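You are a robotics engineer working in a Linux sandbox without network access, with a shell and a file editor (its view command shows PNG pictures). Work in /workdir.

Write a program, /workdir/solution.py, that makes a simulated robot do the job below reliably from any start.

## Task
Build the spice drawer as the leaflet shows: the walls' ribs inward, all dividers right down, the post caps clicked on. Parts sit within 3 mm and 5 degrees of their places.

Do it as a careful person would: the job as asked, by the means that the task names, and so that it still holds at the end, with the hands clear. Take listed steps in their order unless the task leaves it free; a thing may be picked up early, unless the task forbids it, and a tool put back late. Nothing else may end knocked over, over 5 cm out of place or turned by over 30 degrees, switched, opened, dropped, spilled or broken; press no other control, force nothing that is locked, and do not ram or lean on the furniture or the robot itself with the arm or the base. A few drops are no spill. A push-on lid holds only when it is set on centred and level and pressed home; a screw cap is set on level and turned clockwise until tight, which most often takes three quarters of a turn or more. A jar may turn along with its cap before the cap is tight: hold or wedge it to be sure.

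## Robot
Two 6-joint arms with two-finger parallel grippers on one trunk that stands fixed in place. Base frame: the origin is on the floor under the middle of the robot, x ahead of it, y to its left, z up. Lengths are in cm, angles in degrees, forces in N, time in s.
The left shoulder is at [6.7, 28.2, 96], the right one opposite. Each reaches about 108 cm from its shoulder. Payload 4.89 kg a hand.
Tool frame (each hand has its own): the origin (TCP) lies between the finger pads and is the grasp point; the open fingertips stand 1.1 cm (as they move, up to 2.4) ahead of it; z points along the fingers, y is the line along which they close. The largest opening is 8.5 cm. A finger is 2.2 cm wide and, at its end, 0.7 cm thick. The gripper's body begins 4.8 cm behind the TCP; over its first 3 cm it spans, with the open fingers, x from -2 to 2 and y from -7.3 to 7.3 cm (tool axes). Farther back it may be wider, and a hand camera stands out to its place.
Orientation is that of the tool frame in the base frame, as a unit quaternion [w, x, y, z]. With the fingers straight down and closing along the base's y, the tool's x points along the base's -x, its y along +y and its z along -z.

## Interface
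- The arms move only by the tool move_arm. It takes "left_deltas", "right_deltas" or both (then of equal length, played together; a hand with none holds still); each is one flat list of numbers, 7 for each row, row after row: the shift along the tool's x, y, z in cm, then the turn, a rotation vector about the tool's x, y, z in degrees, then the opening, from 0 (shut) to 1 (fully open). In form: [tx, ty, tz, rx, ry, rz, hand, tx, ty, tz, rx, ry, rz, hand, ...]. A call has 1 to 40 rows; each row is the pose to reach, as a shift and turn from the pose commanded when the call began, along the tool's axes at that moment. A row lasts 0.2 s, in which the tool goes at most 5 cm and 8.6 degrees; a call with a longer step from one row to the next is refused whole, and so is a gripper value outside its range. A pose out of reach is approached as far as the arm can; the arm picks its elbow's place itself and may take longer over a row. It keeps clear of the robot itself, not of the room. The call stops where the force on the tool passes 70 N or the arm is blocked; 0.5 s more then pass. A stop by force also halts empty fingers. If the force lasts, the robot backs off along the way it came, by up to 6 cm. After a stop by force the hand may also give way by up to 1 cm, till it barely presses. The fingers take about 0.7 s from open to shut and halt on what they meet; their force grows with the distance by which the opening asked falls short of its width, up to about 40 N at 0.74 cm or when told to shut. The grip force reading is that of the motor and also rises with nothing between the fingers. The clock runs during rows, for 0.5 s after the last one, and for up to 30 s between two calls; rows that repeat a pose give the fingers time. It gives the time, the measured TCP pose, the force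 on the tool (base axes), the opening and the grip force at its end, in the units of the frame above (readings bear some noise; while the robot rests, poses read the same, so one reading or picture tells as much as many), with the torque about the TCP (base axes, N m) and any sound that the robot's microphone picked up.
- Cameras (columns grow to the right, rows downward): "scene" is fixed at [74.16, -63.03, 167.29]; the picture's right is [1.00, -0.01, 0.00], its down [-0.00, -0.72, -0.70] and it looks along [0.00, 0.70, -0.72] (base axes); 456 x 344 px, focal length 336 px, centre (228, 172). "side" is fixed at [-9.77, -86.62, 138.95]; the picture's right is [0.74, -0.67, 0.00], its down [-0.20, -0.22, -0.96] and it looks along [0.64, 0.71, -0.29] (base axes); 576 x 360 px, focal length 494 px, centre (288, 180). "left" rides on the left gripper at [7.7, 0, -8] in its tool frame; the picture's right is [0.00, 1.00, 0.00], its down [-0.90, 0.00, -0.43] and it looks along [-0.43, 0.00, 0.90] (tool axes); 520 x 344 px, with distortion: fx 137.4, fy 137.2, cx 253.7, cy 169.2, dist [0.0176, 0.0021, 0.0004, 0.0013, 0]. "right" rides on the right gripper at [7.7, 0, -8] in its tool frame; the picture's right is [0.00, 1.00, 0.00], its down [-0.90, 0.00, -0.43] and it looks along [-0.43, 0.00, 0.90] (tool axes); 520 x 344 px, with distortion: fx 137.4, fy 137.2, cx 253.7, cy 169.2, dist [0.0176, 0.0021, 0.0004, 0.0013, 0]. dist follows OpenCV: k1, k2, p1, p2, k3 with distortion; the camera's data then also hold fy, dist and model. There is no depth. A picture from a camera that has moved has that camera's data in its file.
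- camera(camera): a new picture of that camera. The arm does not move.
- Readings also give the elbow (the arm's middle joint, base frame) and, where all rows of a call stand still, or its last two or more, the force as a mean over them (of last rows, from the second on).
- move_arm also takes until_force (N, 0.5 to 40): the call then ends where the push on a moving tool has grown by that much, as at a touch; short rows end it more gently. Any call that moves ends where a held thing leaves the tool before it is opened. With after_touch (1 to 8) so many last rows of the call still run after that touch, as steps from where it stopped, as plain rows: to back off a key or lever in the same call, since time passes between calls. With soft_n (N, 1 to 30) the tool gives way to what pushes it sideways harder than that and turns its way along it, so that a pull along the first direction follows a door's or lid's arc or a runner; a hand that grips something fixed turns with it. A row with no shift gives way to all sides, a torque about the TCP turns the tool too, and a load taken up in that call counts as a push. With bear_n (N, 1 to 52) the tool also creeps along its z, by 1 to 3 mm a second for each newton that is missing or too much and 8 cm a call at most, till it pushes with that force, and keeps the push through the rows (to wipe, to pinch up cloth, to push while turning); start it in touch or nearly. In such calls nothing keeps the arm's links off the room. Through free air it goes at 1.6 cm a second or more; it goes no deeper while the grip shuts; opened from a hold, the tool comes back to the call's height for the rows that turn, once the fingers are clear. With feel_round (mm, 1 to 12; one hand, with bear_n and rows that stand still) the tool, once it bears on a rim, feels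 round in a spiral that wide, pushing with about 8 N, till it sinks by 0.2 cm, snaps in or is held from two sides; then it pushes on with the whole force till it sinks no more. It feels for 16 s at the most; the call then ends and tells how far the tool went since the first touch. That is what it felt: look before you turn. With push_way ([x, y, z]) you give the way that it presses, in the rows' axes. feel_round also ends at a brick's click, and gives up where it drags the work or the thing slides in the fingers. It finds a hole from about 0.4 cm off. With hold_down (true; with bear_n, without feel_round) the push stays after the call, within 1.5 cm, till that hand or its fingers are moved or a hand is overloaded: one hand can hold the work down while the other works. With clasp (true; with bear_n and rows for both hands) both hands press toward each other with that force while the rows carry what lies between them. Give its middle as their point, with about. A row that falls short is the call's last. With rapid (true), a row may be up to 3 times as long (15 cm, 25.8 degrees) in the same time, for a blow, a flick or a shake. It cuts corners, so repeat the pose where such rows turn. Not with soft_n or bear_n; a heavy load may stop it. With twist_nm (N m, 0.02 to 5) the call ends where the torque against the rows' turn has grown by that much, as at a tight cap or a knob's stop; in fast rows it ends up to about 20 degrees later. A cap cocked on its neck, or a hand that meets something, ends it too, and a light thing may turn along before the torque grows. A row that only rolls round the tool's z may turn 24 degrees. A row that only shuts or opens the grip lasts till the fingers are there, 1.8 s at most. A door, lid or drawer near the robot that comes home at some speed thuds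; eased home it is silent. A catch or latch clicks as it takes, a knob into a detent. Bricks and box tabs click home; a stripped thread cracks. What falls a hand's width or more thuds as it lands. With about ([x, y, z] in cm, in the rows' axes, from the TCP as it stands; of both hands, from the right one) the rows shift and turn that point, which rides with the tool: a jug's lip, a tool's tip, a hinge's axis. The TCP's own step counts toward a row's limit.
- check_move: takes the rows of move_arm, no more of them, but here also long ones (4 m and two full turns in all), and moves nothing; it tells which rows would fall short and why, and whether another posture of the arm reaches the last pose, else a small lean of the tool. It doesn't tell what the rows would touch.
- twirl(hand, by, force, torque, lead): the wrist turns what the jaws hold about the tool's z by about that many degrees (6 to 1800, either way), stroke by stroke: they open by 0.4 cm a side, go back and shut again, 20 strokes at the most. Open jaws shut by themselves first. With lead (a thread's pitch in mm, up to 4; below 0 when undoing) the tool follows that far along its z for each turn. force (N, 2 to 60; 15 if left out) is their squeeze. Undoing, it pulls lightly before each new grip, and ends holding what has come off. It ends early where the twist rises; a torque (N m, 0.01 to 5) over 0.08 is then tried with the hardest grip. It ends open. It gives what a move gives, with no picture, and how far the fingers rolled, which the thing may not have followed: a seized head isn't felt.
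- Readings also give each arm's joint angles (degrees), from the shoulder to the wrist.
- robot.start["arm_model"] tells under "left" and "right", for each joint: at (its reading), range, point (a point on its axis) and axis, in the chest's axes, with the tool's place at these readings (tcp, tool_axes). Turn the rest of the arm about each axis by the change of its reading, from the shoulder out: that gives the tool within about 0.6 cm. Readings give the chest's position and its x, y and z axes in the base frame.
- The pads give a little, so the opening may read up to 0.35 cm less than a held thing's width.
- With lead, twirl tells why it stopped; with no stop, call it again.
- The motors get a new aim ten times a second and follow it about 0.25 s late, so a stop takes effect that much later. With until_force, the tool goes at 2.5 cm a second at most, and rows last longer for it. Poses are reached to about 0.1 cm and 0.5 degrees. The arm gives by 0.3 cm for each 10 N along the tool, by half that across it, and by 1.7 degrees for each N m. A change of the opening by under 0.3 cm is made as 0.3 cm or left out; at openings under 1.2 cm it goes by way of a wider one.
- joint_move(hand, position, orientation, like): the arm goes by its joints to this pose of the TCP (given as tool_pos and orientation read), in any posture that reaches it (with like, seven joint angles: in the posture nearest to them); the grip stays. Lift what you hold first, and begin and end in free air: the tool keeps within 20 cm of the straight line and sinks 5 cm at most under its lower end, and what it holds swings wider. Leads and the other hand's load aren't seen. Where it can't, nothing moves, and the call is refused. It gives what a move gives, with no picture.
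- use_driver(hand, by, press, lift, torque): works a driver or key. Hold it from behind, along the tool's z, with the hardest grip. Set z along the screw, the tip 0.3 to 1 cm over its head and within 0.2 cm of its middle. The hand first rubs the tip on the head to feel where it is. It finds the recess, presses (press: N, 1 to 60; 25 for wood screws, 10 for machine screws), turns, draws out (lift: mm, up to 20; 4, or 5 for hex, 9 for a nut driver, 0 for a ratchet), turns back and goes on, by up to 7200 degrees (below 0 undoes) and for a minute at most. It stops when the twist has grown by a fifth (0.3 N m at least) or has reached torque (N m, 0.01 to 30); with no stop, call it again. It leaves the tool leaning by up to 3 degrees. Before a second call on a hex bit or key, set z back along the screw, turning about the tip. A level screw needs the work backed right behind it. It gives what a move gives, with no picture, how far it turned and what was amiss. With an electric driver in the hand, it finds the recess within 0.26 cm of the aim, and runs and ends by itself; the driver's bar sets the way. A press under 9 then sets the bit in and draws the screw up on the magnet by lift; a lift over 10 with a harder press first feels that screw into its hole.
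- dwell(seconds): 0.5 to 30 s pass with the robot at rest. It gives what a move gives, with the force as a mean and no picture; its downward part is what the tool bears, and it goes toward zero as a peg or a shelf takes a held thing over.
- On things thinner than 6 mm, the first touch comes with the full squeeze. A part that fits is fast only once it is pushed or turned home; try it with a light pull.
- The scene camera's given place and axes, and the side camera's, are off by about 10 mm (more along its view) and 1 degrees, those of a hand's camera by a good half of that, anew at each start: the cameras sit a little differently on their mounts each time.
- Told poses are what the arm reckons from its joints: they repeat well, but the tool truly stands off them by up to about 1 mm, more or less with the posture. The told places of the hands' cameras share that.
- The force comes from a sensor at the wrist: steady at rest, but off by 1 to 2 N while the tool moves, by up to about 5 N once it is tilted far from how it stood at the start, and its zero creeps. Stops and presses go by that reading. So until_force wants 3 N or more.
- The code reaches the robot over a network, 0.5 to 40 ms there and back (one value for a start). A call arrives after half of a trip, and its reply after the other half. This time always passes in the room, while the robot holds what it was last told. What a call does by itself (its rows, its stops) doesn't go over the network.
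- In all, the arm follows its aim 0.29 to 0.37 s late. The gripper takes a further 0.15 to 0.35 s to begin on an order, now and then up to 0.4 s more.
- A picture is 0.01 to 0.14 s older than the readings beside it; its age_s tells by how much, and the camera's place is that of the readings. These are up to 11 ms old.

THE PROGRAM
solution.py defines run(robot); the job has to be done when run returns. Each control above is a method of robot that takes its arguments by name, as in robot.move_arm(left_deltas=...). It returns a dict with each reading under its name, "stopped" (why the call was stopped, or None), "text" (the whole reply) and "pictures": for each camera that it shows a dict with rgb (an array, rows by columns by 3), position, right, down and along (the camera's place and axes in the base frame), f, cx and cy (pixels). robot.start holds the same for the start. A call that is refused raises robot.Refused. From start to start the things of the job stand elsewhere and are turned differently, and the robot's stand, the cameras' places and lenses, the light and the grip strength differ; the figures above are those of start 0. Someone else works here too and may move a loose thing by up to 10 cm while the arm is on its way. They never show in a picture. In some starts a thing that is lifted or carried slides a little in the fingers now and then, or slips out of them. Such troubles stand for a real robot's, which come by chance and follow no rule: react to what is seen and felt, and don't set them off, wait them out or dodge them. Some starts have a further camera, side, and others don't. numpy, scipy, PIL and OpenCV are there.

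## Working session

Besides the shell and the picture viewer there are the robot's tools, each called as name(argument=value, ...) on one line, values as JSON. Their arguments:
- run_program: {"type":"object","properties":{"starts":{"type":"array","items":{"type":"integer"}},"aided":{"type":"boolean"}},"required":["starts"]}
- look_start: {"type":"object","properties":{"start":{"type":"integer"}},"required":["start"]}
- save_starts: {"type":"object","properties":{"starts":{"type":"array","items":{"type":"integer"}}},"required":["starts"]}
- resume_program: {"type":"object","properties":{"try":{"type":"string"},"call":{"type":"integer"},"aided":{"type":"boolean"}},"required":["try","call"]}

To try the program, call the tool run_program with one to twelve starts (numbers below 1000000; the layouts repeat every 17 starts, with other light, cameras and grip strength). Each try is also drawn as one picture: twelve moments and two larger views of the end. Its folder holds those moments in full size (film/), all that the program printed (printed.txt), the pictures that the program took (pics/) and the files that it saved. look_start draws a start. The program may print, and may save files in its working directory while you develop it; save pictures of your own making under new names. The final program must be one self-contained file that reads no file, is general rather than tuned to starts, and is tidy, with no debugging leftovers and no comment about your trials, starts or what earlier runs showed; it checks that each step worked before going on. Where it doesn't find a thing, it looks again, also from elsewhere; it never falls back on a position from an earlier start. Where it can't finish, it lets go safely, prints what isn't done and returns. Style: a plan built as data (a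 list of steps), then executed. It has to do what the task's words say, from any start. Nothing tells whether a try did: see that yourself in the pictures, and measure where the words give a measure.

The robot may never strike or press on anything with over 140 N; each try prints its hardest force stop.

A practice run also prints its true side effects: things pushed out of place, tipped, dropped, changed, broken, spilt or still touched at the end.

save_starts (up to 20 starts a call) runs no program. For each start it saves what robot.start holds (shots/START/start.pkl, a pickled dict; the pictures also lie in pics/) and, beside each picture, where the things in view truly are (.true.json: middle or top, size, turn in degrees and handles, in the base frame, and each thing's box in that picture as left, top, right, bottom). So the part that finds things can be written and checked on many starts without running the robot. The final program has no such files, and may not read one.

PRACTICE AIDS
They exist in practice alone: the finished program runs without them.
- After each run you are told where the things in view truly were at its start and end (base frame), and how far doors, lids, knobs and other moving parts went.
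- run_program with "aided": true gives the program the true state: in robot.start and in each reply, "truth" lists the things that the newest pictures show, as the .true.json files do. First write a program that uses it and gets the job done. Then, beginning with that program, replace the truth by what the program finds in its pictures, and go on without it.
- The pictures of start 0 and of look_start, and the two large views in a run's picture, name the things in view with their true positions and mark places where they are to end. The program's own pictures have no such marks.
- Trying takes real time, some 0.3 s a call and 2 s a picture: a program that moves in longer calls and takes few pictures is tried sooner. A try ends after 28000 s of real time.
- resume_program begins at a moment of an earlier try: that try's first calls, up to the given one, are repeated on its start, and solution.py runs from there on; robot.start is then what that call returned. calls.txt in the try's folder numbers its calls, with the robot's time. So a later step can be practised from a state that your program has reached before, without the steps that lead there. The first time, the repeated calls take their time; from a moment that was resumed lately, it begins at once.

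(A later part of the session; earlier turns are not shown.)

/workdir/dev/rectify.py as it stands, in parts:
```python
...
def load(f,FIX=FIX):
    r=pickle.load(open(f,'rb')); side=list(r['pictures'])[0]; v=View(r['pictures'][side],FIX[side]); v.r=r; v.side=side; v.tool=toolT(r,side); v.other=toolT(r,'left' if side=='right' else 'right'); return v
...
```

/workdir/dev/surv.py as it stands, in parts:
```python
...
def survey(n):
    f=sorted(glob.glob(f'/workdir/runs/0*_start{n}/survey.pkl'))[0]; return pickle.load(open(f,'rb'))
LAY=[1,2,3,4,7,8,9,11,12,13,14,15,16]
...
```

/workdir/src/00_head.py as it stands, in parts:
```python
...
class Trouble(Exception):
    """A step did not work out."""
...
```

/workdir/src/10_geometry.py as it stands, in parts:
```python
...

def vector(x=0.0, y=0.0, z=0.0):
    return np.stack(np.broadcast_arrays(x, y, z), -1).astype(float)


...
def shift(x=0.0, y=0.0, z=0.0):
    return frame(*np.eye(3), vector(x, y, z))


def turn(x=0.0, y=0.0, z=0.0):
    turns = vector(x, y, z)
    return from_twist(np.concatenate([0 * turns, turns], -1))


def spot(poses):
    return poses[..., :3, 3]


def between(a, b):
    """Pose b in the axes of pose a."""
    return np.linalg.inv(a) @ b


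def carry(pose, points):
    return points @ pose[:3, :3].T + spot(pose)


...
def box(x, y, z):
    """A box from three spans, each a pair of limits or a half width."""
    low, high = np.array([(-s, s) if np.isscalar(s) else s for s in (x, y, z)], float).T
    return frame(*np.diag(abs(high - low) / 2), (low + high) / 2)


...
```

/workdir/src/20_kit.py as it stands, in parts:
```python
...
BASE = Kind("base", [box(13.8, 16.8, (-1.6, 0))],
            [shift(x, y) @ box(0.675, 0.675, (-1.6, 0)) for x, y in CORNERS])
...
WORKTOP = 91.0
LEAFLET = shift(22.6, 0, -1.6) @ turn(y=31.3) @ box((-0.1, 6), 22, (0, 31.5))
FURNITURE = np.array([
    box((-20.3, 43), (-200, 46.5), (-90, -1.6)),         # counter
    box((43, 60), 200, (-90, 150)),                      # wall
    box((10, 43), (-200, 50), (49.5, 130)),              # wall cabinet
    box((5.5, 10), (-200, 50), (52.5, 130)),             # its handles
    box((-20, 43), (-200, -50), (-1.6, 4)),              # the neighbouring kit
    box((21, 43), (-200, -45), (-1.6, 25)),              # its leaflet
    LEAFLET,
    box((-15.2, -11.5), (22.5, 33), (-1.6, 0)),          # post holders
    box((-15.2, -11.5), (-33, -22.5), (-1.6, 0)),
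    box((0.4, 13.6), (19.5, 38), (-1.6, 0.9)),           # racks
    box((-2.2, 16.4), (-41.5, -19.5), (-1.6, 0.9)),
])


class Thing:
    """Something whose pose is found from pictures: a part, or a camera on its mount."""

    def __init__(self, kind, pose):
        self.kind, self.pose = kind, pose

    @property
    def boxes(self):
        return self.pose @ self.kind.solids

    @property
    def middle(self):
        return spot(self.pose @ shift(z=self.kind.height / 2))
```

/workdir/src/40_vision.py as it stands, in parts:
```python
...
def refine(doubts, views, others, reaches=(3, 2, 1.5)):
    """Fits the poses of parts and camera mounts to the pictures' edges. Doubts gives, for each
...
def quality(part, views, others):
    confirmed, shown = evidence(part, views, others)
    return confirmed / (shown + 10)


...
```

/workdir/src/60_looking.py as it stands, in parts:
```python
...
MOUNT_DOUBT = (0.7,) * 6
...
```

```bash
cd /workdir; cat src/60_looking.py; cat dev/surv.py dev/t_stock.py dev/x_survey.py dev/t_mock0.py dev/load.py
```

```text
# ----------------------------------------------------------------------------------- looking
# How far a pose may be off, along and about the thing's own axes.

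FLAT_DOUBT = (0.4, 0.4, 0.02, 0.02, 0.02, 1)
MOUNT_DOUBT = (0.7,) * 6
SWAY_DOUBT = (0.08, 0.08, 0.05, 0.08, 0.08, 0.08)
SEEN = 0.3

# Tool places of the survey on either side of the base: x, y, turn and forward tilt.
STATIONS = [(-8, 10, 0, 0), (-8, 26, 0, 0), (-8, 42, 0, 0), (2, 41, 0, 5), (2, 27, 0, 5),
            (8, 32, 0, 25), (4, 7, 0, 25), (-7, 7, 70, 0), (-7, 18, 150, 0), (-9, 35, 150, 0)]


def loose_doubt(kind):
    if kind is CAP:
        return 0.5, 0.5, 0.05, 0.3, 0.3, 0.01
    return (0.5, 0.5, 0.5, 6, 6, 10) if kind is POST else (0.8, 0.4, 0.15, 4, 0.5, 1)


def attitudes(kind, fallen):
    """The ways a part may stand or lie, in families that are sought one by one."""
    def resting(levels, yaws, tips):
        poses = chain(turn(z=yaws), tips, shift(z=-kind.height / 2))
        poses = shift(z=WORKTOP - lowest(poses[:, None] @ kind.solids)) @ poses
        return chain(shift(z=levels), poses)

    if kind is CAP:
        return [resting([0, 1.6], 0, np.eye(4))]
    if kind is POST:
        rolls = turn(z=[0, 22, 45, 67])
        return [resting([0, 0.4, 1.6], np.arange(0, 90, 15), np.eye(4)),
                resting([0], np.arange(0, 360, 12), chain(turn(y=28), rolls)),
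                resting([0, 0.7], np.arange(0, 360, 10), turn(y=[70, 80])),
                resting([0, 0.8, 1.6], np.arange(0, 180, 9), turn(y=90))]
    if not fallen:
        return [resting([0.6], np.arange(-2.1, 2.2, 0.7), np.eye(4))]
    return [resting([0, 1.6], np.arange(0, 180, 2), np.eye(4)),
            resting([0, 1.6], np.arange(0, 180, 2), turn(x=90))]


def nearest(views, part, count=8):
    """The views that see the part's middle from closest by."""
    views = [view for view in views if view.shows(part.middle[None], 0 * UP, view.arms)[0]] or views
    return sorted(views, key=lambda view: length(spot(view.pose) - part.middle))[:count]


class Scene(Cell):
    """Finds the parts and keeps track of them."""

    def __init__(self, robot):
        super().__init__(robot)
        self.built = []

    def shoot(self, arm):
        picture = self.robot.camera(camera=arm.name)["pictures"][arm.name]
        arm.view = View(picture, arm, np.concatenate([one.boxes() for one in self.arms]))
        return arm.view

    def tour(self, arm, poses):
        """Takes a picture from each of the tool poses that the arm can get to."""
        views = []
        for pose in poses:
            if self.room(arm, pose[None], alone=True)[0] > 1:
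                self.travel(arm, pose)
                views.append(self.shoot(arm))
        return views

    def survey(self):
        views = []
        for arm in self.arms:
            x, y, yaw, tilt = np.array(STATIONS).T
            stations = (shift(x, y * arm.side, 15) @ turn(z=-yaw * arm.side) @ turn(y=-tilt) @ DOWN)
            arm.grip(WIDEST)
            views += self.tour(arm, self.layout @ stations)
            self.park(arm)
        return views

    def find_base(self):
        for y in (36, 22):
            views = [view for arm in self.arms for view in
                     self.tour(arm, [shift(54, y * arm.side, WORKTOP + 26) @ turn(y=-25) @ DOWN])]
            field = EdgeField(views, (40, -60), (120, 60), pitch=0.5, blur=2.5)
            poses = field.candidates(BASE, shift(z=WORKTOP + 1.6) @ turn(z=np.arange(-30, 31, 5)),
                                     count=5, spacing=3)
            marks = []
            for pose in poses:
                base = Thing(BASE, pose)
                for view in views:
                    view.mount = Thing(None, np.eye(4))
                refine({base: (2, 2, 0.01, 0.01, 0.01, 3), **{v.mount: MOUNT_DOUBT for v in views}},
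                       views, self.fixed[:0], (6, 4, 3, 2, 1.5))
                marks.append((quality(base, views, self.fixed[:0]), base))
            mark, base = max(marks, key=lambda pair: pair[0])
            if mark > 0.42:
                return base
        raise Trouble("the base is not to be seen")

    def calibrate(self, views):
        """Finds how each camera sits on its hand, and brings both arms' readings to agree."""
        seen = []
        for arm in self.arms:
            own = [view for view in views if view.mount is arm.mount]
            for reaches in ((16, 12, 10, 8, 6, 4), (10, 8, 6, 6, 4, 4), (6, 5, 4)):
                base, arm.mount.pose = Thing(BASE, self.base.pose), np.eye(4)
                refine({base: (2, 2, 0.04, 0.01, 0.01, 3), arm.mount: MOUNT_DOUBT}, own,
                       self.fixed[:0], (*reaches, 3, 2, 1.5, 1.5))
                yield_ = quality(base, own, self.fixed[:0])
                if reaches[0] == 16 or yield_ > best[0]:
                    best = yield_, base.pose, arm.mount.pose
            if best[0] < 0.45:
                raise Trouble(f"the {arm.name} camera does not show the base well")
            arm.mount.pose = best[2]
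            seen.append(best[1])
        self.base.pose = seen[0] @ from_twist(to_twist(between(*seen)) / 2)
        for arm, pose in zip(self.arms, seen):
            change = self.base.pose @ np.linalg.inv(pose)
            arm.bias, arm.aim = change @ arm.bias, change @ arm.aim
            for view in views:
                if view.mount is arm.mount:
                    view.told = change @ view.told

    def get_bearings(self):
        """Finds the base, calibrates the cameras on it and finds all the parts."""
        base = self.find_base()
        self.base, self.layout = base, base.pose
        self.fixed = self.layout @ np.array([box((-22, 25), 200, (-2, 8.5)), *FURNITURE])
        views = self.survey()
        self.calibrate(views)
        self.layout = base.pose
        self.fixed = self.layout @ FURNITURE
        self.take_stock(views)

    def missing(self):
        kinds = [kind for kind, homes in HOMES.items() for _ in homes]
        for kind in [part.kind for part in self.parts] + [kind for kind, _ in self.built]:
            kinds.remove(kind)
        return kinds

    def take_stock(self, views):
        """Checks the known parts in the views of a survey and seeks the missing ones."""
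        settle(self.base, FLAT_DOUBT, nearest(views, self.base), self.solids([self.base]), 4)
        for part in list(self.parts):
            mark = settle(part, loose_doubt(part.kind), nearest(views, part), self.solids([part]), 2)
            if mark < SEEN:
                self.parts.remove(part)
        middle = spot(self.layout)[:2]
        field = EdgeField(views, middle - (23, 58), middle + (27, 50))
        for kinds, fallen in ((WALLS + DIVIDERS, False), ((CAP,), False), ((POST,), False),
                              (WALLS + DIVIDERS, True)):
            self.detect(field, [kind for kind in kinds if kind in self.missing()], fallen)

    def detect(self, field, kinds, fallen):
        """Takes on the best fitting guesses for missing parts, one by one."""
        families = [(kind, field.candidates(kind, poses, 400))
                    for kind in kinds for poses in attitudes(kind, fallen)]
        families = [(kind, poses[right_colour(kind, poses, field.views)])
                    for kind, poses in families]
        pool, idle = [], 0
        while idle < 3 and any(kind in self.missing() for kind in kinds):
            known = np.concatenate([self.base.boxes, *(part.boxes for part in self.parts)])

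            def free(kind, poses):
                apart = clearance(poses[:, None] @ kind.solids[:1], known)
                return (apart > -0.5) & (kind in self.missing())

            for k, (kind, poses) in enumerate(families):
                poses = poses[free(kind, poses)]
                families[k] = kind, poses[4:]
                for pose in poses[:4]:
                    pool.append(Thing(kind, pose))
                    settle(pool[-1], loose_doubt(kind), nearest(field.views, pool[-1], 6),
                           self.solids(), 1, kind.flips[::2])
            pool = [part for part in pool if free(part.kind, part.pose[None])[0]]
            marks = [quality(part, nearest(field.views, part), self.solids()) for part in pool]
            ranks = [mark * part.kind.length ** 0.5 * (mark > SEEN)
                     for mark, part in zip(marks, pool)]
            idle += 1
            if any(ranks):
                part, idle = pool.pop(np.argmax(ranks)), 0
                upright = part.pose[2, 2] > 0.98
                settle(part, loose_doubt(part.kind), nearest(field.views, part), self.solids(), 6,
                       part.kind.flips[::2] if upright else part.kind.flips)
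                self.parts.append(part)

    def insight(self, view, thing, solids):
        """What a view would tell about a thing's pose, as an information matrix."""
        edges = thing.kind.edges[::len(thing.kind.edges) // 120 + 1]
        points, directions = placed(edges, thing.pose)
        seen = view.shows(points, directions, solids)
        rates = view.slant(points[seen], directions[seen])[3]
        levers = leverage(thing.pose, points[seen],
                          rates * np.minimum(1, 10 / (length(rates)[:, None] + 1e-9)))
        return levers.T @ levers

    def look(self, arm, things, count, views=(), avoid=()):
        """Takes pictures of the things from places that tell most about the first of them."""
        views, solids = list(views), self.solids()
        known = [np.diag([4.0, 4, 4, 0.1, 0.1, 0.1]) + sum(self.insight(v, thing, solids) for v in views)
                 for thing in things]
        poses = self.vantages(arm, things[0], avoid)
        gains = []
        for pose, boxes in zip(poses, arm.sweep(poses, arm.opening)):
            view = copy.copy(arm.view)
            view.told, view.arms = pose @ CAMERA, np.concatenate([boxes, self.other(arm).boxes()])
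            gains.append([self.insight(view, thing, solids) for thing in things])
        for _ in range(min(count, len(poses))):
            worth = np.linalg.slogdet(np.array(known) + gains)[1] @ (1, 0.3)[:len(things)]
            angles = arm.posture(poses)[0] - arm.posture(arm.aim)[0]
            best = np.argmax(worth - 0.8 * length(angles))
            try:
                self.travel(arm, poses[best])
                views.append(self.shoot(arm))
                known = np.array(known) + gains[best]
            except Trouble:
                self.back_out(arm)
            poses, gains = np.delete(poses, best, 0), np.delete(gains, best, 0)
        return views

    def vantages(self, arm, thing, avoid):
        """Free tool poses from which the hand's camera has the thing before it."""
        near = 12 + 0.15 * thing.kind.length
        heading, tilt, yaw, across, above, distance = self.random.uniform(
            (-130, 0, -160, -0.7, -0.6, near), (130, 55, 160, 0.7, 0.05, near + 14), (700, 6)).T
        poses = turn(z=heading) @ turn(y=-tilt) @ turn(z=yaw - heading) @ DOWN
        sight = shift(*(unit(vector(across, above, 1)) * distance[:, None]).T)
        poses = shift(*(thing.middle - spot(poses @ CAMERA @ sight)).T) @ poses
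        poses = poses[arm.posture(poses)[1]]
        poses = poses[self.room(arm, poses, alone=True) > 2]
        if len(avoid):
            poses = poses[clearance(arm.sweep(poses, arm.opening), avoid, 5) > 4.5]
        return poses[:90]
import os
def survey(n):
    f=sorted(glob.glob(f'/workdir/runs/0*_start{n}/survey.pkl'))[0]; return pickle.load(open(f,'rb'))
LAY=[1,2,3,4,7,8,9,11,12,13,14,15,16]
def sheet(ims,cols,f='/workdir/v/a.png',scale=1):
    ims=[cv2.resize(np.asarray(i).astype(np.uint8),None,fx=scale,fy=scale,interpolation=cv2.INTER_CUBIC) for i in ims]
    h=max(i.shape[0] for i in ims); w=max(i.shape[1] for i in ims)
    ims=[np.pad(i,((0,h-i.shape[0]+2),(0,w-i.shape[1]+2),(0,0))) for i in ims]
    while len(ims)%cols: ims.append(0*ims[0])
    Image.fromarray(np.vstack([np.hstack(ims[k:k+cols]) for k in range(0,len(ims),cols)])).save(f)
class Dummy:
    start=pickle.load(open('/workdir/shots/0/start.pkl','rb'))
def views_of(d):
    arms=[Arm(Dummy,'left'),Arm(Dummy,'right')]; V=[]
    for s in d['shots']:
        bx=np.concatenate([np.concatenate([a.skeleton(a.posture(T)[0])[1],T@hand_boxes(g)]) for a,T,g in zip(arms,s['poses'],s['gaps'])])
        v=View(s['pic'],arms[s['arm']=='right'],bx); v.tag=s['tag']; v.arm=s['arm']; V.append(v)
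    return arms,V
NONE=np.zeros((0,4,4))
def overlay(v,parts,others=NONE,s=2,around=None,r=60):
    im=np.clip(v.image,0,255).astype(np.uint8); o=np.zeros(2)
    if around is not None:
        c=v.project(np.array([around]))[0]; o=np.round(c-r); im=cv2.warpAffine(im,np.float32([[1,0,-o[0]],[0,1,-o[1]]]),(2*r,2*r))
    im=cv2.resize(im,None,fx=s,fy=s,interpolation=cv2.INTER_CUBIC)
    solids=np.concatenate([others,*(p.boxes for p in parts)])
    for p in parts:
        P,off,sure,_=sightings(p,v,solids,1.5)
        if len(P):
          for u,g in zip(v.project(P),sure*np.exp(-(off/.9)**2)):
            cv2.circle(im,tuple(int(round(a)) for a in (u-o+.5)*s-.5),1,(0,255,0) if g>.25 else (255,0,0),-1)
    return im
def calibrated(n):
    cal=pickle.load(open('/workdir/v/cal.pkl','rb')); d=survey(n); arms,V=views_of(d)
    for a,m in zip(arms,cal[n][0]):
        a.mount.pose=m; vs=[v for v in V if v.mount is a.mount]; b=Thing(BASE,cal[n][1])
        refine({b:(2,2,.04,.01,.01,3),a.mount:(.7,)*6},vs,NONE,(2,1.5))
        for v in vs: v.told=cal[n][1]@np.linalg.inv(b.pose)@v.told
    return d,[v for v in V if v.tag!='park'],Thing(BASE,cal[n][1])
def truth_err(p,d):
    name={'post':'corner post','cap':'post cap'}.get(p.kind.name,p.kind.name)
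    c=spot(p.pose@{POST:shift(z=3.35),LONG_WALL:shift(0,.35,3.5),SHORT_WALL:shift(0,.35,3.5)}.get(p.kind,shift(z=p.kind.height/2)))
    e=[c-t['centre'] for t in d['truth'] if t['name']==name]; return min(e,key=length)
exec(open('/workdir/dev/load.py').read()); exec(open('/workdir/dev/surv.py').read())
for n in map(int,sys.argv[1:]):
    d,V,base=calibrated(n); t=time.time()
    S=Scene(Dummy); S.base=base; S.layout=base.pose; S.fixed=base.pose@FURNITURE; S.take_stock(V)
    out=''
    for p in S.parts:
        e=length(truth_err(p,d)); q=quality(p,nearest(V,p),S.solids([p])); out+=f' {p.kind.name[0]}{p.kind.name[-1]}{q*100:.0f}'+(f'!{e:.1f}' if e>.3 and p.kind is not CAP else '')
        if p.kind in WALLS and (p.pose[1,1]>0)!=(p.kind is LONG_WALL): out+='FLIP'
        if p.pose[2,2]<-.1: out+='UPSIDE'
    print(n,out,[k.name for k in S.missing()],round(time.time()-t),flush=True)
    pickle.dump(([(p.kind.name,p.pose) for p in S.parts],base.pose),open(f'/workdir/v/stock{n}.pkl','wb'))
import pickle,time
STATIONS=[(-14,12,0,0),(-14,27,0,0),(-14,42,0,0),(-2,42,0,0),(-2,27,0,0),(8,30,0,25),(4,7,0,25),(-4,3,70,0),(-7,18,150,0),(-9,32,150,0)]
def run(robot):
    cell=Cell(robot); out=[]; t0=time.time()
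    def snap(arm,tag):
        r=robot.camera(camera=arm.name)
        out.append(dict(tag=tag,arm=arm.name,pic=r['pictures'][arm.name],truth=r.get('truth'),poses=[a.pose for a in cell.arms],gaps=[a.gap for a in cell.arms],aim=arm.aim))
    for arm in cell.arms:
        cell.park(arm); snap(arm,'park')
    w=[t for t in robot.start['truth'] if t['name']=='short wall']
    bx=w[0]['centre'][0]-7.15; by=max(t['centre'][1] for t in w)+36.2
    B=shift(bx,by,92.6); cell.fixed=np.array([B@box((-21,24),200,(-5,8.5)),*(B@FURNITURE)])
    for arm in cell.arms:
        for x,y,yaw,tilt in STATIONS:
            T=B@shift(x,y*arm.side,15)@turn(z=-yaw*arm.side)@turn(y=-tilt)@DOWN
            try: cell.travel(arm,T); snap(arm,(x,y,yaw,tilt))
            except Trouble as e: print('skip',arm.name,x,y,e)
        cell.park(arm)
    pickle.dump(dict(shots=out,B=B,truth=robot.start['truth']),open('survey.pkl','wb'))
    print('clock',arm.reply['clock'],'real',time.time()-t0)
exec(open('/workdir/dev/load.py').read()); exec(open('/workdir/dev/x_survey.py').read())
import os; os.chdir('/workdir/v')
class Mock:
    def __init__(s,n):
        s.start=pickle.load(open(f'/workdir/shots/{n}/start.pkl','rb')); s.start['truth']=json.load(open(f'/workdir/shots/{n}/pics/000_scene.true.json'))
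        if isinstance(s.start['truth'],dict): s.start['truth']=s.start['truth']['things']
        s.T={a:Arm(s,a).pose for a in('left','right')}; s.t=0
    def move_arm(s,**k):
        a='left' if 'left_deltas' in k else 'right'; r=np.array(k[a+'_deltas']).reshape(-1,7); P=s.T[a]@from_twist(r[:,:6])
        d=to_twist(between(np.array([s.T[a],*P[:-1]]),P)); assert length(d[:,:3]).max()<5 and length(d[:,3:]).max()<8.6,d
        s.T[a]=P[-1]; s.t+=.2*len(r)+.5; q=Rotation.from_matrix(P[-1][:3,:3]).as_quat()
        return {a+'_tool_pos':spot(P[-1]),a+'_orientation':np.roll(q,1),a+'_finger_gap':8.5,'stopped':None,'clock':s.t}
    def camera(s,camera): return {'pictures':s.start['pictures']}
for n in range(17): print(n,end=' '); run(Mock(n))
import glob,sys,pickle,time,json
import numpy as np
from PIL import Image
np.set_printoptions(precision=2,suppress=True,linewidth=170)
for _f in sorted(glob.glob('/workdir/src/*.py')): exec(compile(open(_f).read(),_f,'exec'))
```

```bash
cd /workdir; ls runs | head -60; ls start0/pics; cat shots/1/pics/000_scene.true.json | head -c 1500; cat dev/lib1.py | head -80
```

```text
002_start3
003_start0
004_start0
006_start0
007_start0
008_start0
009_start1
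009_start3
009_start4
010_start11
010_start12
010_start13
010_start14
010_start15
010_start16
010_start2
010_start7
010_start8
010_start9
000_left.json
000_left.png
000_right.json
000_right.png
000_scene.json
000_scene.png
000_side.json
000_side.png
{"time_s": 0.0, "things": [{"name": "corner post", "centre": [67.1, 11.4, 93.3], "size": [2.8, 2.8, 9.1], "yaw": -138.0, "tilt": 74, "foot_top_z": [90.7, 95.9], "box": [250, 228, 266, 264]}, {"name": "corner post", "centre": [73.1, -27.9, 92.7], "size": [2.8, 2.8, 9.1], "yaw": -71.0, "tilt": 85, "foot_top_z": [90.9, 94.4], "box": [301, 126, 315, 150]}, {"name": "corner post", "centre": [69.8, 31.4, 95.5], "size": [2.8, 2.8, 9.1], "yaw": -74.0, "tilt": 0, "foot_top_z": [91.0, 100.1], "box": [195, 292, 212, 314]}, {"name": "corner post", "centre": [68.0, -45.3, 92.4], "size": [2.8, 2.8, 9.1], "yaw": 0.0, "tilt": 90, "foot_top_z": [91.0, 93.8], "box": [337, 100, 356, 122]}, {"name": "long wall", "centre": [89.3, 25.6, 95.1], "size": [28.6, 1.5, 7.0], "yaw": 0.0, "tilt": 0, "foot_top_z": [91.6, 98.6], "box": [112, 205, 203, 276]}, {"name": "short wall", "centre": [89.3, -43.3, 95.1], "size": [22.6, 1.5, 7.0], "yaw": 180.0, "tilt": 0, "foot_top_z": [91.6, 98.6], "box": [258, 62, 320, 105]}, {"name": "long wall", "centre": [89.3, 29.2, 95.1], "size": [28.6, 1.5, 7.0], "yaw": 0.0, "tilt": 0, "foot_top_z": [91.6, 98.6], "box": [102, 215, 195, 287]}, {"name": "short wall", "centre": [89.3, -46.9, 95.1], "size": [22.6, 1.5, 7.0], "yaw": 180.0, "tilt": 0, "foot_top_z": [91.6, 98.6], "box": [264, 56, 325, 98]}, {"name": "long divider", "centre": [89.3, 14.5, 94.1], "size": [29.0, 0.6, 5.0], "yaw": 0.0, "tilt": 0, "foot_top_z": [91.6, 96.6], "box": [141, 179, 228, 243]}, {"name": "long diimport numpy as np, pickle, time, cv2
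from scipy.spatial.transform import Rotation as Rot
np.set_printoptions(precision=3,suppress=True,linewidth=150)
def quat_R(q): return Rot.from_quat([q[1],q[2],q[3],q[0]]).as_matrix()
def rz(a): return Rot.from_euler('z',a,degrees=True).as_matrix()
def ry(a): return Rot.from_euler('y',a,degrees=True).as_matrix()
def rx(a): return Rot.from_euler('x',a,degrees=True).as_matrix()
DOWN=np.diag([-1.,1.,-1.])
L1,L2,D4,D5,D6=42.5,39.2,13.3,10.0,24.2
def ik(side,p,R):
    s=1 if side=='left' else -1
    z=R[:,2]; w=p-D6*z-np.array([6,42*s,96.0])
    r=np.hypot(w[0],w[1]); az=np.arctan2(w[1],w[0])+s*np.arcsin(D4/r)
    f=np.array([np.cos(az),np.sin(az),0]); n=np.array([-f[1],f[0],0])
    pitch=np.arctan2(z@f,-z[2]); a=f*np.cos(pitch)+np.array([0,0,np.sin(pitch)])
    u,v=(w-D5*a)@f,(w-D5*a)[2]; d=np.hypot(u,v)
    return L1+L2-d
class Arm:
    def __init__(s,robot,name):
        s.robot,s.name=robot,name; s.r=robot.start; s.sync(); s.open=min(1,s.r[name+'_finger_gap']/8.5)
    def sync(s):
        s.p=np.array(s.r[s.name+'_tool_pos']); s.R=quat_R(s.r[s.name+'_orientation'])
    def get(s,k): return np.array(s.r[s.name+'_'+k])
    def show(s,tag=''):
        extra=[l[:150] for l in s.r['text'].split('\n') if not l.startswith(('stopped','left_','right_','chest','clock','left joints','right joints'))]
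        print(tag,s.get('tool_pos'),s.get('orientation'),'F',s.get('wrist_force'),'T',s.get('ft_torque'),'gap',s.get('finger_gap'),s.get('finger_force'),'t',s.r['clock'],(s.r['stopped'] or '')[:30],extra)
    def mp(s): return np.array(s.r[s.name+'_tool_pos'])
    def mR(s): return quat_R(s.r[s.name+'_orientation'])
    def rows(s,rows,**kw):
        s.r=s.robot.move_arm(**{s.name+'_deltas':[float(x) for r in rows for x in r]},**kw); s.open=rows[-1][6]
        d=np.array(rows[-1][:3]); w=np.array(rows[-1][3:6]); k=1
        if s.r['stopped'] and d@d>0: k=(s.mp()-s.p)@s.R@d/(d@d)
        s.p=s.p+s.R@d*k; s.R=s.R@Rot.from_rotvec(w*k,degrees=True).as_matrix()
        if np.linalg.norm(s.p-s.mp())>2.5: s.show('LOST'); s.sync()
        return s.r
    def fine(s,p=None,R=None,n=3,tag=None):
        p=s.p.copy() if p is None else np.array(p,float); R=s.R.copy() if R is None else R
        for i in range(n+1):
            e=p-s.mp(); w=Rot.from_matrix(R@s.mR().T).as_rotvec(degrees=True)
            if tag: print(tag,i,e,w)
            if i==n or (abs(e).max()<.015 and abs(w).max()<.13): break
            s.rel(e,w,hold=1)
    def rel(s,d,w=(0,0,0),n=1,hold=0,**kw):
        d=s.R.T@np.array(d,float); w=s.R.T@np.array(w,float)
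        return s.rows([[*(d*min(k,n)/n),*(w*min(k,n)/n),s.open] for k in range(1,n+1+hold)],**kw)
    def grip(s,cm): return s.rows([[0,0,0,0,0,0,cm/8.5]]*3)
    def go(s,p=None,R=None,o=None,step=4.0,turn=8.0,hold=0,**kw):
        p=s.p if p is None else np.array(p,float); R=s.R if R is None else R; o=s.open if o is None else o/8.5
        if ik(s.name,p,R)<0.3: print('UNREACHABLE',p); raise SystemExit
        while True:
            d=s.R.T@(p-s.p); w=Rot.from_matrix(s.R.T@R).as_rotvec(degrees=True)
            n=max(1,int(np.ceil(max(np.linalg.norm(d)/step,np.linalg.norm(w)/turn))))
            m=min(n,40-hold)
            rows=[[*(d*k/n),*(w*k/n),o] for k in range(1,m+1)]
            if m==n: rows+=[rows[-1]]*hold
            s.rows(rows,**kw)
            if s.r['stopped'] or m==n:
                if np.linalg.norm(s.p-p)>1 and not kw: s.show('SHORT')
                return s.r
    def snap(s,tag):
        r=s.robot.camera(camera=s.name); r['arm']={k:v for k,v in s.r.items() if k!='pictures'}
        pickle.dump(r,open(f'{tag}.pkl','wb')); return r
CAMP=np.array([7.7,0,-8.]); CAMA=np.array([-.4294,0,.9031])
def viewpose(target,dist,R,ax=CAMA):
    return np.array(target)-R@(CAMP+np.array(ax)/np.linalg.norm(ax)*dist)
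```

View /workdir/start0/pics/000_scene.png

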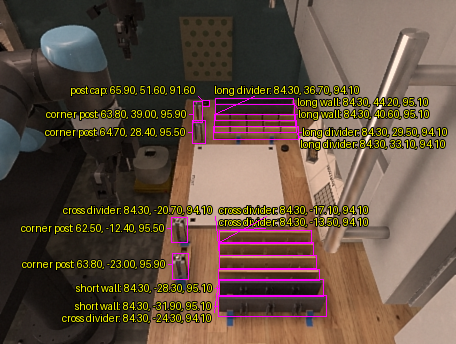

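```bash
cd /workdir; cat > dev/t_false.py <<'E'
exec(open('/workdir/dev/load.py').read()); exec(open('/workdir/dev/surv.py').read())
for n in LAY:
    parts,b=pickle.load(open(f'v/stock{n}.pkl','rb'))
    print(n,[ (np.round(spot(between(b,p@shift(z=3.5))),1).tolist(), round(float(p[2,2]),2)) for k,p in parts if k=='post'])
E
python dev/t_false.py
```

```text
1 [([-12.5, 38.4, 3.0], 1.0), ([-14.3, -38.4, -0.2], -0.01), ([-9.3, -20.7, 0.1], 0.09), ([23.8, -9.9, -0.4], 0.08)]
2 [([-17.5, 23.7, 3.0], 1.0), ([-8.8, -34.5, 3.0], 1.0), ([-13.5, 31.0, 3.4], 1.0), ([-8.2, -26.5, 3.0], 1.0)]
3 [([-6.5, -25.4, 0.2], 0.13), ([-6.2, -30.5, 0.4], 0.17), ([-5.3, 40.6, 2.9], 1.0), ([24.1, -11.0, -0.5], -0.15)]
4 [([-12.9, -35.1, 3.0], 1.0), ([-6.6, -24.4, 0.4], 0.17), ([-13.5, 24.5, 3.4], 1.0), ([-13.5, 31.0, 3.4], 1.0)]
7 [([-9.5, -34.8, 3.0], 1.0), ([-8.6, -24.4, 3.0], 1.0), ([-13.5, 31.0, 3.4], 1.0), ([-16.7, 16.3, -0.3], -0.01)]
8 [([-13.5, -31.0, 3.4], 1.0), ([-13.5, 31.0, 3.4], 1.0), ([-9.1, -25.2, 3.0], 1.0), ([23.7, -10.8, -0.1], -0.05)]
9 [([-13.5, -31.0, 3.3], 1.0), ([-7.6, -26.8, 3.0], 1.0), ([-13.5, 31.0, 3.4], 1.0), ([-6.4, 23.1, -0.2], 0.01)]
11 [([-16.4, -21.0, 3.0], 1.0), ([24.0, -12.3, -0.5], 0.07), ([-16.9, 19.9, 3.0], 1.0), ([-13.5, 31.0, 3.4], 1.0)]
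12 [([-15.6, 20.4, 3.0], 1.0), ([-13.5, 31.0, 3.4], 1.0), ([-7.0, -26.3, -0.2], -0.01), ([-13.3, -40.5, -0.2], -0.02)]
13 [([-13.5, 31.0, 3.4], 1.0), ([-5.8, 23.2, -0.2], 0.01), ([24.9, -12.8, -0.1], -0.08), ([-13.5, -24.4, 3.3], 1.0)]
14 [([-13.5, 31.0, 3.4], 1.0), ([-14.7, -42.3, -0.2], -0.01), ([-8.5, -23.1, 3.0], 1.0), ([-9.2, 19.1, -0.2], -0.0)]
15 [([-13.5, -31.0, 3.3], 1.0), ([-13.1, -18.9, 1.2], 0.11), ([-15.6, 20.5, 3.0], 1.0), ([24.1, -10.1, -0.6], 0.01)]
16 [([-14.7, -20.7, 3.0], 1.0), ([-9.0, -37.0, 3.0], 1.0), ([-13.5, 30.9, 3.4], 1.0), ([24.1, -11.0, -0.5], 0.06)]
```

```bash
cd /workdir; for r in 006 007 008; do echo == $r; cut -c1-230 runs/${r}_start0/printed.txt | tail -32; done; ls runs/008_start0; head -5 runs/008_start0/calls.txt | cut -c1-200
```

```text
== 006
[ 72   2 106] [ 0.03 -0.02 -0.03] [ 0.157 -0.042  0.001]
[ 77   4 106] [-0.02  0.   -0.01] [ 0.046  0.3   -0.203]
[ 72  14 106] [-0.02 -0.03  0.07] [ 0.256 -0.015 -0.001]
[ 77  12 106] [ 0.    0.04 -0.05] [-0.448  0.08   0.011]
[ 77  16 108] [0.03 0.04 0.08] [ 0.209 -0.197  0.282]
[ 74   8 110] [-0.09 -0.01 -0.06] [ 0.137 -0.07  -0.087]
[ 70  20 104] [-0.03 -0.06  0.  ] [-0.229  0.    -0.229]
[ 70  -4 104] [ 0.09 -0.01 -0.12] [0.115 0.    0.458]
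[ 84  20 100] [0.18 0.03 0.01] [-0.084  0.182 -0.242]
[ 84  -4 100] [-0.06 -0.06  0.01] [ 0.144 -0.174 -0.212]
[ 70   8 108] [-0.1   0.07  0.01] [-0.115  0.     0.   ]
skip 1
skip 2
skip 3
[ 72   2 106] [ 0.07 -0.02  0.05] [0.256 0.015 0.257]
skip 5
[ 77   0 108] [-0.04 -0.03  0.02] [-0.289 -0.146 -0.108]
[ 74   8 110] [-0.02  0.02  0.02] [-0.05  -0.182  0.224]
skip 8
[ 70  -4 104] [-0.05 -0.02  0.04] [ 0.344  0.229 -0.229]
skip 10
[ 84  -4 100] [-0.01 -0.03 -0.06] [-0.084  0.182 -0.242]
closed [72.04  8.14 99.65] [ 0.    -0.001  1.     0.004] F [0.1 0.1 0.2] T [-0.02  0.02  0.  ] gap 0.0 31.5 t 65.4 None []
touch base [72.02  7.95 94.95] [-0.003 -0.001  1.     0.003] F [0.7 0.2 0.7] T [-0.04  0.1   0.01] gap 0.0 31.3 t 68.6 stopped in row 8 (left hand): the force on the tool changed by as much as was asked; the commanded pose now lie
still [72.01  7.95 94.95] [-0.003 -0.001  1.     0.003] F [0.9 0.1 0.6] T [-0.03  0.12  0.02] gap 0.0 30.5 t 69.8 None []
down .3 [72.01  7.95 94.95] [-0.001 -0.001  1.     0.004] F [-0.3  0.9  6.3] T [-0.07  0.1   0.02] gap 0.0 31.1 t 71.1 None []
down .3 [72.01  7.95 94.95] [ 0.    -0.001  1.     0.003] F [-1.4  1.6 12.1] T [-0.11  0.01  0.02] gap 0.0 31.2 t 72.3 None []
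up 2 [71.96  7.93 96.34] [-0.003 -0.001  1.     0.004] F [ 0.   0.1 -0.4] T [-0.02  0.    0.  ] gap 0.0 30.8 t 73.6 None []
touch table [60.52  8.04 93.35] [-0.003 -0.001  1.     0.004] F [0.1 0.3 1.3] T [-0.05  0.02  0.01] gap 0.0 31.0 t 79.4 stopped in row 20 (left hand): the force on the tool changed by as much as was asked; the commanded pose now l
up .4 [60.48  8.04 93.74] [-0.003 -0.001  1.     0.004] F [ 0.3  0.5 -0.1] T [-0.09  0.05  0.02] gap 0.0 31.0 t 80.7 None []
push base [63.34  8.05 93.79] [-0.004 -0.001  1.     0.003] F [-5.7  0.6  1. ] T [-0.15  0.    0.01] gap 0.0 30.3 t 84.3 None []
up [62.51  8.08 96.72] [-0.003 -0.001  1.     0.003] F [0.1 0.7 0.1] T [-0.1   0.02  0.  ] gap 0.0 30.5 t 85.6 None []
== 007
a 0 [ 0.   -0.01 -0.03] [ 0.    -0.115  0.115]
a 1 [ 0.   -0.02 -0.02] [0.    0.    0.115]
a 2 [ 0.   -0.02 -0.02] [ 0.     0.    -0.344]
a 3 [0.02 0.01 0.07] [0.    0.    0.115]
b 0 [ 0.03  0.   -0.01] [ 0.    -0.115  0.115]
b 1 [ 0.01  0.   -0.03] [0.    0.    0.115]
b 2 [ 0.01  0.   -0.03] [0.    0.    0.115]
b 3 [-0.08  0.01  0.09] [ 0.     0.    -0.344]
post gripped [63.78 38.89 98.42] [-0.001 -0.003  1.     0.   ] F [0.3 0.4 0.8] T [-0.1   0.07  0.01] gap 2.81 40.5 t 13.2 None []
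lifted [ 63.71  38.89 100.97] [ 0.    -0.003  1.     0.   ] F [-0.1  0.2 -0.9] T [-0.04 -0.01 -0.01] gap 2.81 39.4 t 15.5 None []
shown [ 67.98  11.97 105.97] [-0.002  0.707  0.708 -0.001] F [-0.2  0.7  0.7] T [-0.1  -0.03  0.  ] gap 2.81 39.7 t 22.3 None []
view [ 67.98   3.05 103.94] [-0.327  0.628 -0.627 -0.326] F [ 0.8 -1.8  0. ] T [0.15 0.05 0.02] gap 8.51 0.1 t 27.2 None []
view [ 67.92   6.03 103.  ] [-0.327  0.628 -0.627 -0.326] F [ 0.9 -1.2 -0.3] T [0.14 0.05 0.04] gap 8.51 0.0 t 28.5 None []
c 0 [0.03 0.01 0.02] [-0.115 -0.229 -0.115]
c 1 [ 0.04  0.03 -0.08] [-0.115  0.344 -0.115]
c 2 [-0.06 -0.09  0.03] [ 0.    -0.229  0.344]
c 3 [0.03 0.03 0.05] [ 0.    -0.229 -0.115]
insert [65.19 22.87 99.44] [-0.001 -0.001  1.     0.001] F [ 0.8  0.8 -0.6] T [-0.09 -0.07  0.01] gap 2.81 39.9 t 42.1 stopped in row 7 (left hand): the force on the tool changed by as much as was asked; the commanded pose now lie
press [65.21 22.89 99.26] [-0.001 -0.001  1.    -0.001] F [ 0.9  1.4 -0.6] T [0.12 0.07 0.  ] gap 2.81 39.2 t 43.4 None []
press [65.19 22.86 98.69] [-0.001 -0.001  1.     0.001] F [0.5 3.7 0.7] T [ 0.1   0.04 -0.01] gap 2.81 39.5 t 44.6 None []
press [65.17 22.88 98.43] [ 0.    -0.001  1.     0.   ] F [-1.7  3.6  8.9] T [ 0.18 -0.02  0.  ] gap 2.81 39.6 t 45.9 None []
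ease [65.15 22.86 99.32] [-0.001 -0.001  1.    -0.001] F [ 0.6  1.5 -1.1] T [ 0.05  0.08 -0.01] gap 2.81 39.9 t 47.2 None []
open [65.15 22.86 99.33] [-0.001 -0.001  1.    -0.002] F [ 0.6  0.5 -0.3] T [-0.09  0.1  -0.01] gap 5.02 0.0 t 48.9 None []
wall gripped [84.17 40.34 98.48] [ 0.     0.     1.    -0.003] F [ 0.4 -3.7  1. ] T [-0.36 -0.03  0.  ] gap 0.8 39.8 t 59.1 None []
lifted [ 84.16  40.6  100.98] [0.    0.    1.    0.001] F [ 1.   0.9 -2.3] T [-0.15  0.14 -0.01] gap 0.8 39.9 t 61.2 None []
lifted [ 82.02  40.6  107.99] [0.    0.    1.    0.001] F [ 0.5  0.4 -1.3] T [-0.06  0.07 -0.01] gap 0.8 40.2 t 62.6 None []
wall shown [ 72.01  13.99 109.02] [-0.002  0.996  0.089  0.   ] F [ 0.   0.7 -1.4] T [-0.11  0.01  0.  ] gap 0.8 39.5 t 68.9 None []
wall held [ 72.01  13.99 109.02] [-0.002  0.996  0.089  0.   ] F [ 0.   0.7 -1.4] T [-0.11  0.01  0.  ] gap 0.8 39.5 t 68.9 None []
== 008
yaw [-0.01  0.01 -0.02] [ 0.    0.   -0.04] [-1.3 20.5  0.  74.8 95.3 90.  -0.4]
[1, 0, 0] [-0.08  0.02  0.02] [ 0.    0.   -0.04] [-1.2 21.8  0.  72.9 94.7 90.  -0.4]
[-1, 0, 0] [-0.06  0.03  0.04] [ 0.    0.   -0.04] [-1.3 20.4  0.  74.8 95.2 90.  -0.4]
[0, 1, 0] [-0.04  0.03  0.01] [ 0.    0.   -0.04] [-2.2 20.2  0.  75.2 95.4 90.  -1.3]
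[0, -1, 0] [-0.05  0.01 -0.01] [ 0.    0.   -0.04] [-1.3 20.5  0.  74.8 95.3 90.  -0.4]
[0, 0, 1] [-0.06  0.   -0.01] [ 0.    0.   -0.04] [-1.3 20.3  0.  73.5 93.8 90.  -0.4]
[0, 0, -1] [-0.02  0.    0.  ] [ 0.    0.   -0.04] [-1.3 20.5  0.  74.8 95.2 90.  -0.4]
[0, 0, 1] [-0.04  0.    0.03] [ 0.    0.   -0.04] [-1.2 20.4  0.  73.4 93.8 90.  -0.4]
[0, 0, -1] [-0.01  0.03  0.  ] [ 0.    0.   -0.04] [-1.2 20.5  0.  74.7 95.2 90.  -0.4]
real 16.176904916763306 33.9
cap [65.79 51.61 93.63] [0.001 0.002 1.    0.   ] F [0.4 1.  0.7] T [-0.13  0.05  0.02] gap 2.77 39.6 t 39.1  []
cap touch [ 63.7   38.95 102.84] [-0.001 -0.001  1.     0.001] F [0.3 0.6 1.1] T [-0.12  0.08  0.02] gap 2.77 40.0 t 60.0 stopped in row 8 (left hand):  []
cap press [ 63.71  38.96 102.51] [-0.001 -0.001  1.     0.001] F [1.  0.4 0.5] T [-0.08  0.13  0.02] gap 2.77 39.9 t 61.1  []
cap press [ 63.7   38.93 102.28] [-0.001 -0.001  1.     0.001] F [-0.1  0.3  3. ] T [-0.05  0.03  0.  ] gap 2.77 39.5 t 62.1  []
cap press [ 63.71  38.93 102.27] [ 0.    -0.001  1.     0.001] F [-0.3  0.6  7.7] T [-0.1   0.03  0.01] gap 2.77 40.3 t 63.2  []
cap press [ 63.71  38.92 102.26] [ 0.001 -0.001  1.     0.001] F [-1.4  0.5 14.1] T [-0.1   0.07  0.01] gap 2.77 39.6 t 64.2  []
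cap press [ 63.66  38.93 102.16] [ 0.002 -0.001  1.     0.001] F [-0.9  0.  18. ] T [-0.08  0.03  0.02] gap 2.77 39.9 t 65.3  ['heard: snap']
open [ 63.7   38.93 102.34] [-0.001 -0.001  1.     0.001] F [1.  0.3 0. ] T [-0.05  0.13  0.  ] gap 4.56 0.0 t 68.0  []
tip touch [ 63.69  38.99 103.27] [-0.001 -0.001  1.     0.001] F [0.3 0.9 1.4] T [-0.11  0.03  0.  ] gap 0.0 29.9 t 73.6 stopped in row 11 (left hand): []
tip press [ 63.68  38.99 103.25] [ 0.    -0.001  1.     0.001] F [-1.1  0.9  9. ] T [-0.13  0.09  0.  ] gap 0.0 29.9 t 74.6  []
tip press [ 63.68  38.99 103.23] [ 0.001 -0.001  1.     0.002] F [-2.7  0.8 17.1] T [-0.11  0.12  0.  ] gap 0.0 29.3 t 75.7  []
tip press [ 63.68  38.99 103.22] [ 0.002 -0.001  1.     0.002] F [-3.9  1.  26.2] T [-0.14  0.21  0.01] gap 0.0 29.9 t 76.7  []
tip press [ 63.65  38.97 103.21] [ 0.003 -0.001  1.     0.002] F [-4.6  1.  32.5] T [-0.15  0.26  0.  ] gap 0.0 29.8 t 77.8  []
tip press [ 63.65  38.97 103.2 ] [ 0.004 -0.001  1.     0.003] F [-6.   0.7 41.2] T [-0.12  0.26  0.  ] gap 0.0 30.1 t 78.8  []
tip press [ 63.65  38.96 103.2 ] [ 0.004 -0.001  1.     0.003] F [-6.9  0.8 49.7] T [-0.12  0.31  0.  ] gap 0.0 29.6 t 79.9  []
wall gripped [78.14 40.3  99.19] [-0.001  0.     1.     0.   ] F [0.3 0.3 0.7] T [-0.11  0.05  0.  ] gap 0.8 39.6 t 85.7  []
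lifted [ 78.14  40.33 108.96] [-0.003 -0.001  1.     0.001] F [ 0.6  0.8 -2.1] T [-0.12  0.17  0.01] gap 0.8 39.6 t 87.4  []
moved [ 73.91  13.97 108.94] [ 0.     0.706  0.708 -0.001] F [ 0.1  1.1 -1.2] T [-0.07  0.04  0.  ] gap 0.8 40.0 t 90.8  []
[{'name': 'long wall', 'centre': [74.3, 7.9, 104.8], 'size': [28.6, 1.5, 7.0], 'yaw': -90.0, 'tilt': 0, 'foot_top_z': [101.3, 108.4]}, {'name': 'long wall', 'centre': [84.3, 44.2, 95.1], 'size': [28.6, 1.5, 7.0], 'yaw': 0.0, 'tilt
stand [ 73.91  14.03 100.22] [0.    0.705 0.709 0.   ] F [-0.6  0.9  1.1] T [-0.02 -0.08  0.01] gap 0.8 39.7 t 94.5 stopped in row 9 (left hand):  []
[{'name': 'long wall', 'centre': [74.3, 7.9, 96.1], 'size': [28.6, 1.5, 7.0], 'yaw': -90.0, 'tilt': 0, 'foot_top_z': [92.6, 99.6]}, {'name': 'long wall', 'centre': [84.3, 44.2, 95.1], 'size': [28.6, 1.5, 7.0], 'yaw': 0.0, 'tilt': 
real 78.8191328048706 100.2
calls.txt
cap0.pkl
cap1.pkl
cap2.pkl
cap3.pkl
cap4.pkl
film
film.png
pics
printed.txt
solution.py
w0.pkl
w1.pkl
1 1.3 s move_arm
2 3.7 s move_arm
3 5.4 s move_arm
4 6.4 s move_arm
5 7.5 s move_arm
```

```bash
cd /workdir; python - <<'E'
import re
p='src/20_kit.py'; s=open(p).read()
a=s.index('LEAFLET = shift'); b=s.index('class Thing')
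s=s[:a]+'''FURNITURE = np.array([
    box((-20.3, 43), (-200, 46.5), (-90, -1.6)),         # counter
    box((43, 60), 200, (-90, 150)),                      # wall
    box((10, 43), (-200, 50), (49.5, 130)),              # wall cabinet
    box((5.5, 10), (-200, 50), (52.5, 130)),             # its handles
    box((-20, 43), (-200, -50), (-1.6, 4)),              # the neighbouring kit
    box((21, 43), (-200, -45), (-1.6, 25)),              # its leaflet
    shift(22.6, 0, -1.6) @ turn(y=31.3) @ box((-0.1, 6), 22, (0, 31.5)),    # the leaflet
])
STANDS = np.array([
    box((-15.2, -11.5), (22.5, 33), (-1.6, 0)),          # post holders
    box((-15.2, -11.5), (-33, -22.5), (-1.6, 0)),
    box((0.4, 13.6), (19.5, 38), (-1.6, 0.9)),           # racks
    box((-2.2, 16.4), (-41.5, -19.5), (-1.6, 0.9)),
])


'''+s[b:]
open(p,'w').write(s)
p='src/60_looking.py'; s=open(p).read()
s=s.replace("self.fixed = self.layout @ FURNITURE\n","self.fixed = self.layout @ np.concatenate([FURNITURE, STANDS])\n")
s=s.replace("known = np.concatenate([self.base.boxes, *(part.boxes for part in self.parts)])","known = np.concatenate([self.layout @ FURNITURE, self.base.boxes,\n                                    *(part.boxes for part in self.parts)])")
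a=s.index("            for reaches in ((16, 12"); b=s.index("        self.base.pose = seen[0]")
s=s[:a]+'''            fits = []
            for reaches in ((16, 12, 10, 8, 6, 4), (10, 8, 6, 6, 4, 4), (6, 5, 4)):
                base, arm.mount.pose = Thing(BASE, self.base.pose), np.eye(4)
                refine({base: (2, 2, 0.04, 0.01, 0.01, 3), arm.mount: MOUNT_DOUBT}, own, NOTHING,
                       (*reaches, 3, 2, 1.5, 1.5))
                fits.append((quality(base, own, NOTHING), base.pose, arm.mount.pose))
            mark, pose, arm.mount.pose = max(fits, key=lambda fit: fit[0])
            if mark < 0.45:
                raise Trouble(f"the {arm.name} camera does not show the base well")
            seen.append(pose)
'''+s[b:]
s=s.replace("self.fixed[:0]","NOTHING")
open(p,'w').write(s)
p='src/10_geometry.py'; s=open(p).read()
s=s.replace("def vector(x=0.0","NOTHING = np.zeros((0, 4, 4))\n\n\ndef grid(*values):\n    \"\"\"All combinations of the values, as one array for each argument.\"\"\"\n    return np.array(np.meshgrid(*values), float).reshape(len(values), -1)\n\n\ndef vector(x=0.0",1)
open(p,'w').write(s)
E
sed -i 's/S.fixed=base.pose@FURNITURE/S.fixed=base.pose@np.concatenate([FURNITURE,STANDS])/' dev/t_stock.py
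export OMP_NUM_THREADS=1 OPENBLAS_NUM_THREADS=1
(python dev/t_stock.py 1 3 8 11 2 4 7 > v/o1.txt &  python dev/t_stock.py 13 15 16 9 12 14 > v/o2.txt; wait); cat v/o1.txt v/o2.txt
```

```text
1  cr72 cr68 cr65 cr64 lr56 lr54 sl63 ll54 lr52 sl58 ll43 cp67 cp64 cp64 cp59 pt49 pt46 pt46 ['post'] 36
3  cr69 lr50 cr70 cr64 sl64 lr52 lr49 cr63 ll48 sl54 ll41 cp60 cp63 cp63 cp61 pt48 pt49 pt37 pt45!34.4 [] 34
8  cr71 lr56 cr67 cr67 cr62 ll55 lr53 lr52 sl58 sl52 ll45 cp69 cp66 cp64 cp60 pt49 pt49 pt47 ['post'] 37
11  lr59 cr72 lr58 cr65 cr63 lr55 ll55 cr59!0.3 sl59 sl53 ll45 cp68 cp64 cp67 cp64 pt53 pt53 pt51 pt49 [] 32
2  cr62 lr54 cr66 lr53 cr60 lr53 ll47 cr54!0.3 sl50 sl48 ll39 cp60 cp58 cp56 cp52 pt49 pt45 pt45 pt44 [] 30
4  cr69 lr54 cr64 cr69 cr64 sl62 sl57 lr51 lr52 ll51 ll42 cp66 cp67 cp60 cp63 pt52 pt51 pt48 pt45 [] 30
7  cr65 cr64 cr67 lr53 cr61!0.5 sl59 lr51 lr50 ll49 sl48 ll41 cp69 cp61 cp66 cp59 pt47 pt46 pt45 pt44 [] 34
13  ll61 lr60 lr55 lr56 ll51 cr61 cr52 cr53 sl51 cr47!0.4 sl42 cp64 cp60 cp57 cp55 pt53 pt47 pt38 pt37 [] 30
15  cr74 cr69 cr68 cr70 lr58 sl64 sl60 lr54 ll54 lr53 ll39 cp69 cp68 cp66 cp67 pt55 pt52 pt51 pt48 [] 33
16  cr74 cr71 cr72 cr69 sl65 lr54 sl61 ll54 lr52 lr49 ll46 cp70 cp64 cp63 cp71 pt55 pt53 pt49 pt32!7.4 [] 32
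9  cr72 cr70 cr69 lr57 cr73 lr58 sl63 lr54 ll55 sl61 ll45 cp67 cp62 cp69 cp46 pt55 pt53 pt52 pt47 [] 33
12  lr61 lr61 cr67 lr58 ll58 cr61 sl60 cr66 ll50 sl55 cr56!0.5 cp72 cp68 cp67 cp63 pt58 pt53 pt47 pt47 [] 30
14  cr75 ll64 lr64 lr61 lr62 cr67 cr70 cr70 ll59 sl66 sl62 cp74 cp69 cp68 cp64 pt56 pt54 pt54 pt55 [] 33
```

```bash
cd /workdir; cat > dev/t_false.py <<'E'
exec(open('/workdir/dev/load.py').read()); exec(open('/workdir/dev/surv.py').read())
for n in map(int,sys.argv[1:]):
    parts,b=pickle.load(open(f'v/stock{n}.pkl','rb')); d=survey(n)
    print(n,[ (np.round(spot(between(b,p@shift(z=3.35))),1).tolist(), round(float(p[2,2]),2)) for k,p in parts if k=='post'])
    print('   ',[(np.round(carry(np.linalg.inv(b),np.array(t['centre'])),1).tolist(),t['tilt'],t['yaw']) for t in d['truth'] if t['name']=='corner post'])
E
python dev/t_false.py 1 3 8 16
```

```text
1 [([-12.5, 38.4, 2.8], 1.0), ([-14.3, -38.2, -0.2], -0.01), ([-9.2, -20.9, 0.1], 0.09)]
    [([-15.2, 18.4, 0.7], 74, -138.0), ([-9.2, -20.9, 0.1], 85, -71.0), ([-12.5, 38.4, 2.9], 0, -74.0), ([-14.3, -38.3, -0.2], 90, 0.0)]
3 [([-6.7, -25.4, 0.2], 0.13), ([-6.4, -30.5, 0.4], 0.17), ([-5.3, 40.6, 2.8], 1.0), ([23.8, -9.8, 3.5], 0.81)]
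    [([-8.4, 19.4, 0.7], 75, -162.0), ([-6.7, -25.3, 0.2], 83, -87.0), ([-5.3, 40.7, 2.9], 0, 172.0), ([-6.3, -30.4, 0.3], 80, 0.0)]
8 [([-13.5, -31.0, 3.2], 1.0), ([-13.5, 31.0, 3.2], 1.0), ([-9.1, -25.2, 2.8], 1.0)]
    [([-8.7, 25.8, 2.8], 26, -122.0), ([-9.2, -25.2, 2.9], 0, -112.0), ([-13.6, 31.0, 3.3], 0, -90.0), ([-13.5, -31.0, 3.3], 0, -90.0)]
16 [([-14.7, -20.7, 2.8], 1.0), ([-9.0, -37.0, 2.8], 1.0), ([-13.5, 30.9, 3.2], 1.0), ([-12.6, -27.1, -0.3], -0.02)]
    [([-8.7, 25.2, 2.5], 33, 92.0), ([-14.7, -20.7, 2.9], 0, 174.0), ([-13.5, 31.1, 3.3], 0, -90.0), ([-9.0, -36.9, 2.9], 0, 163.0)]
```

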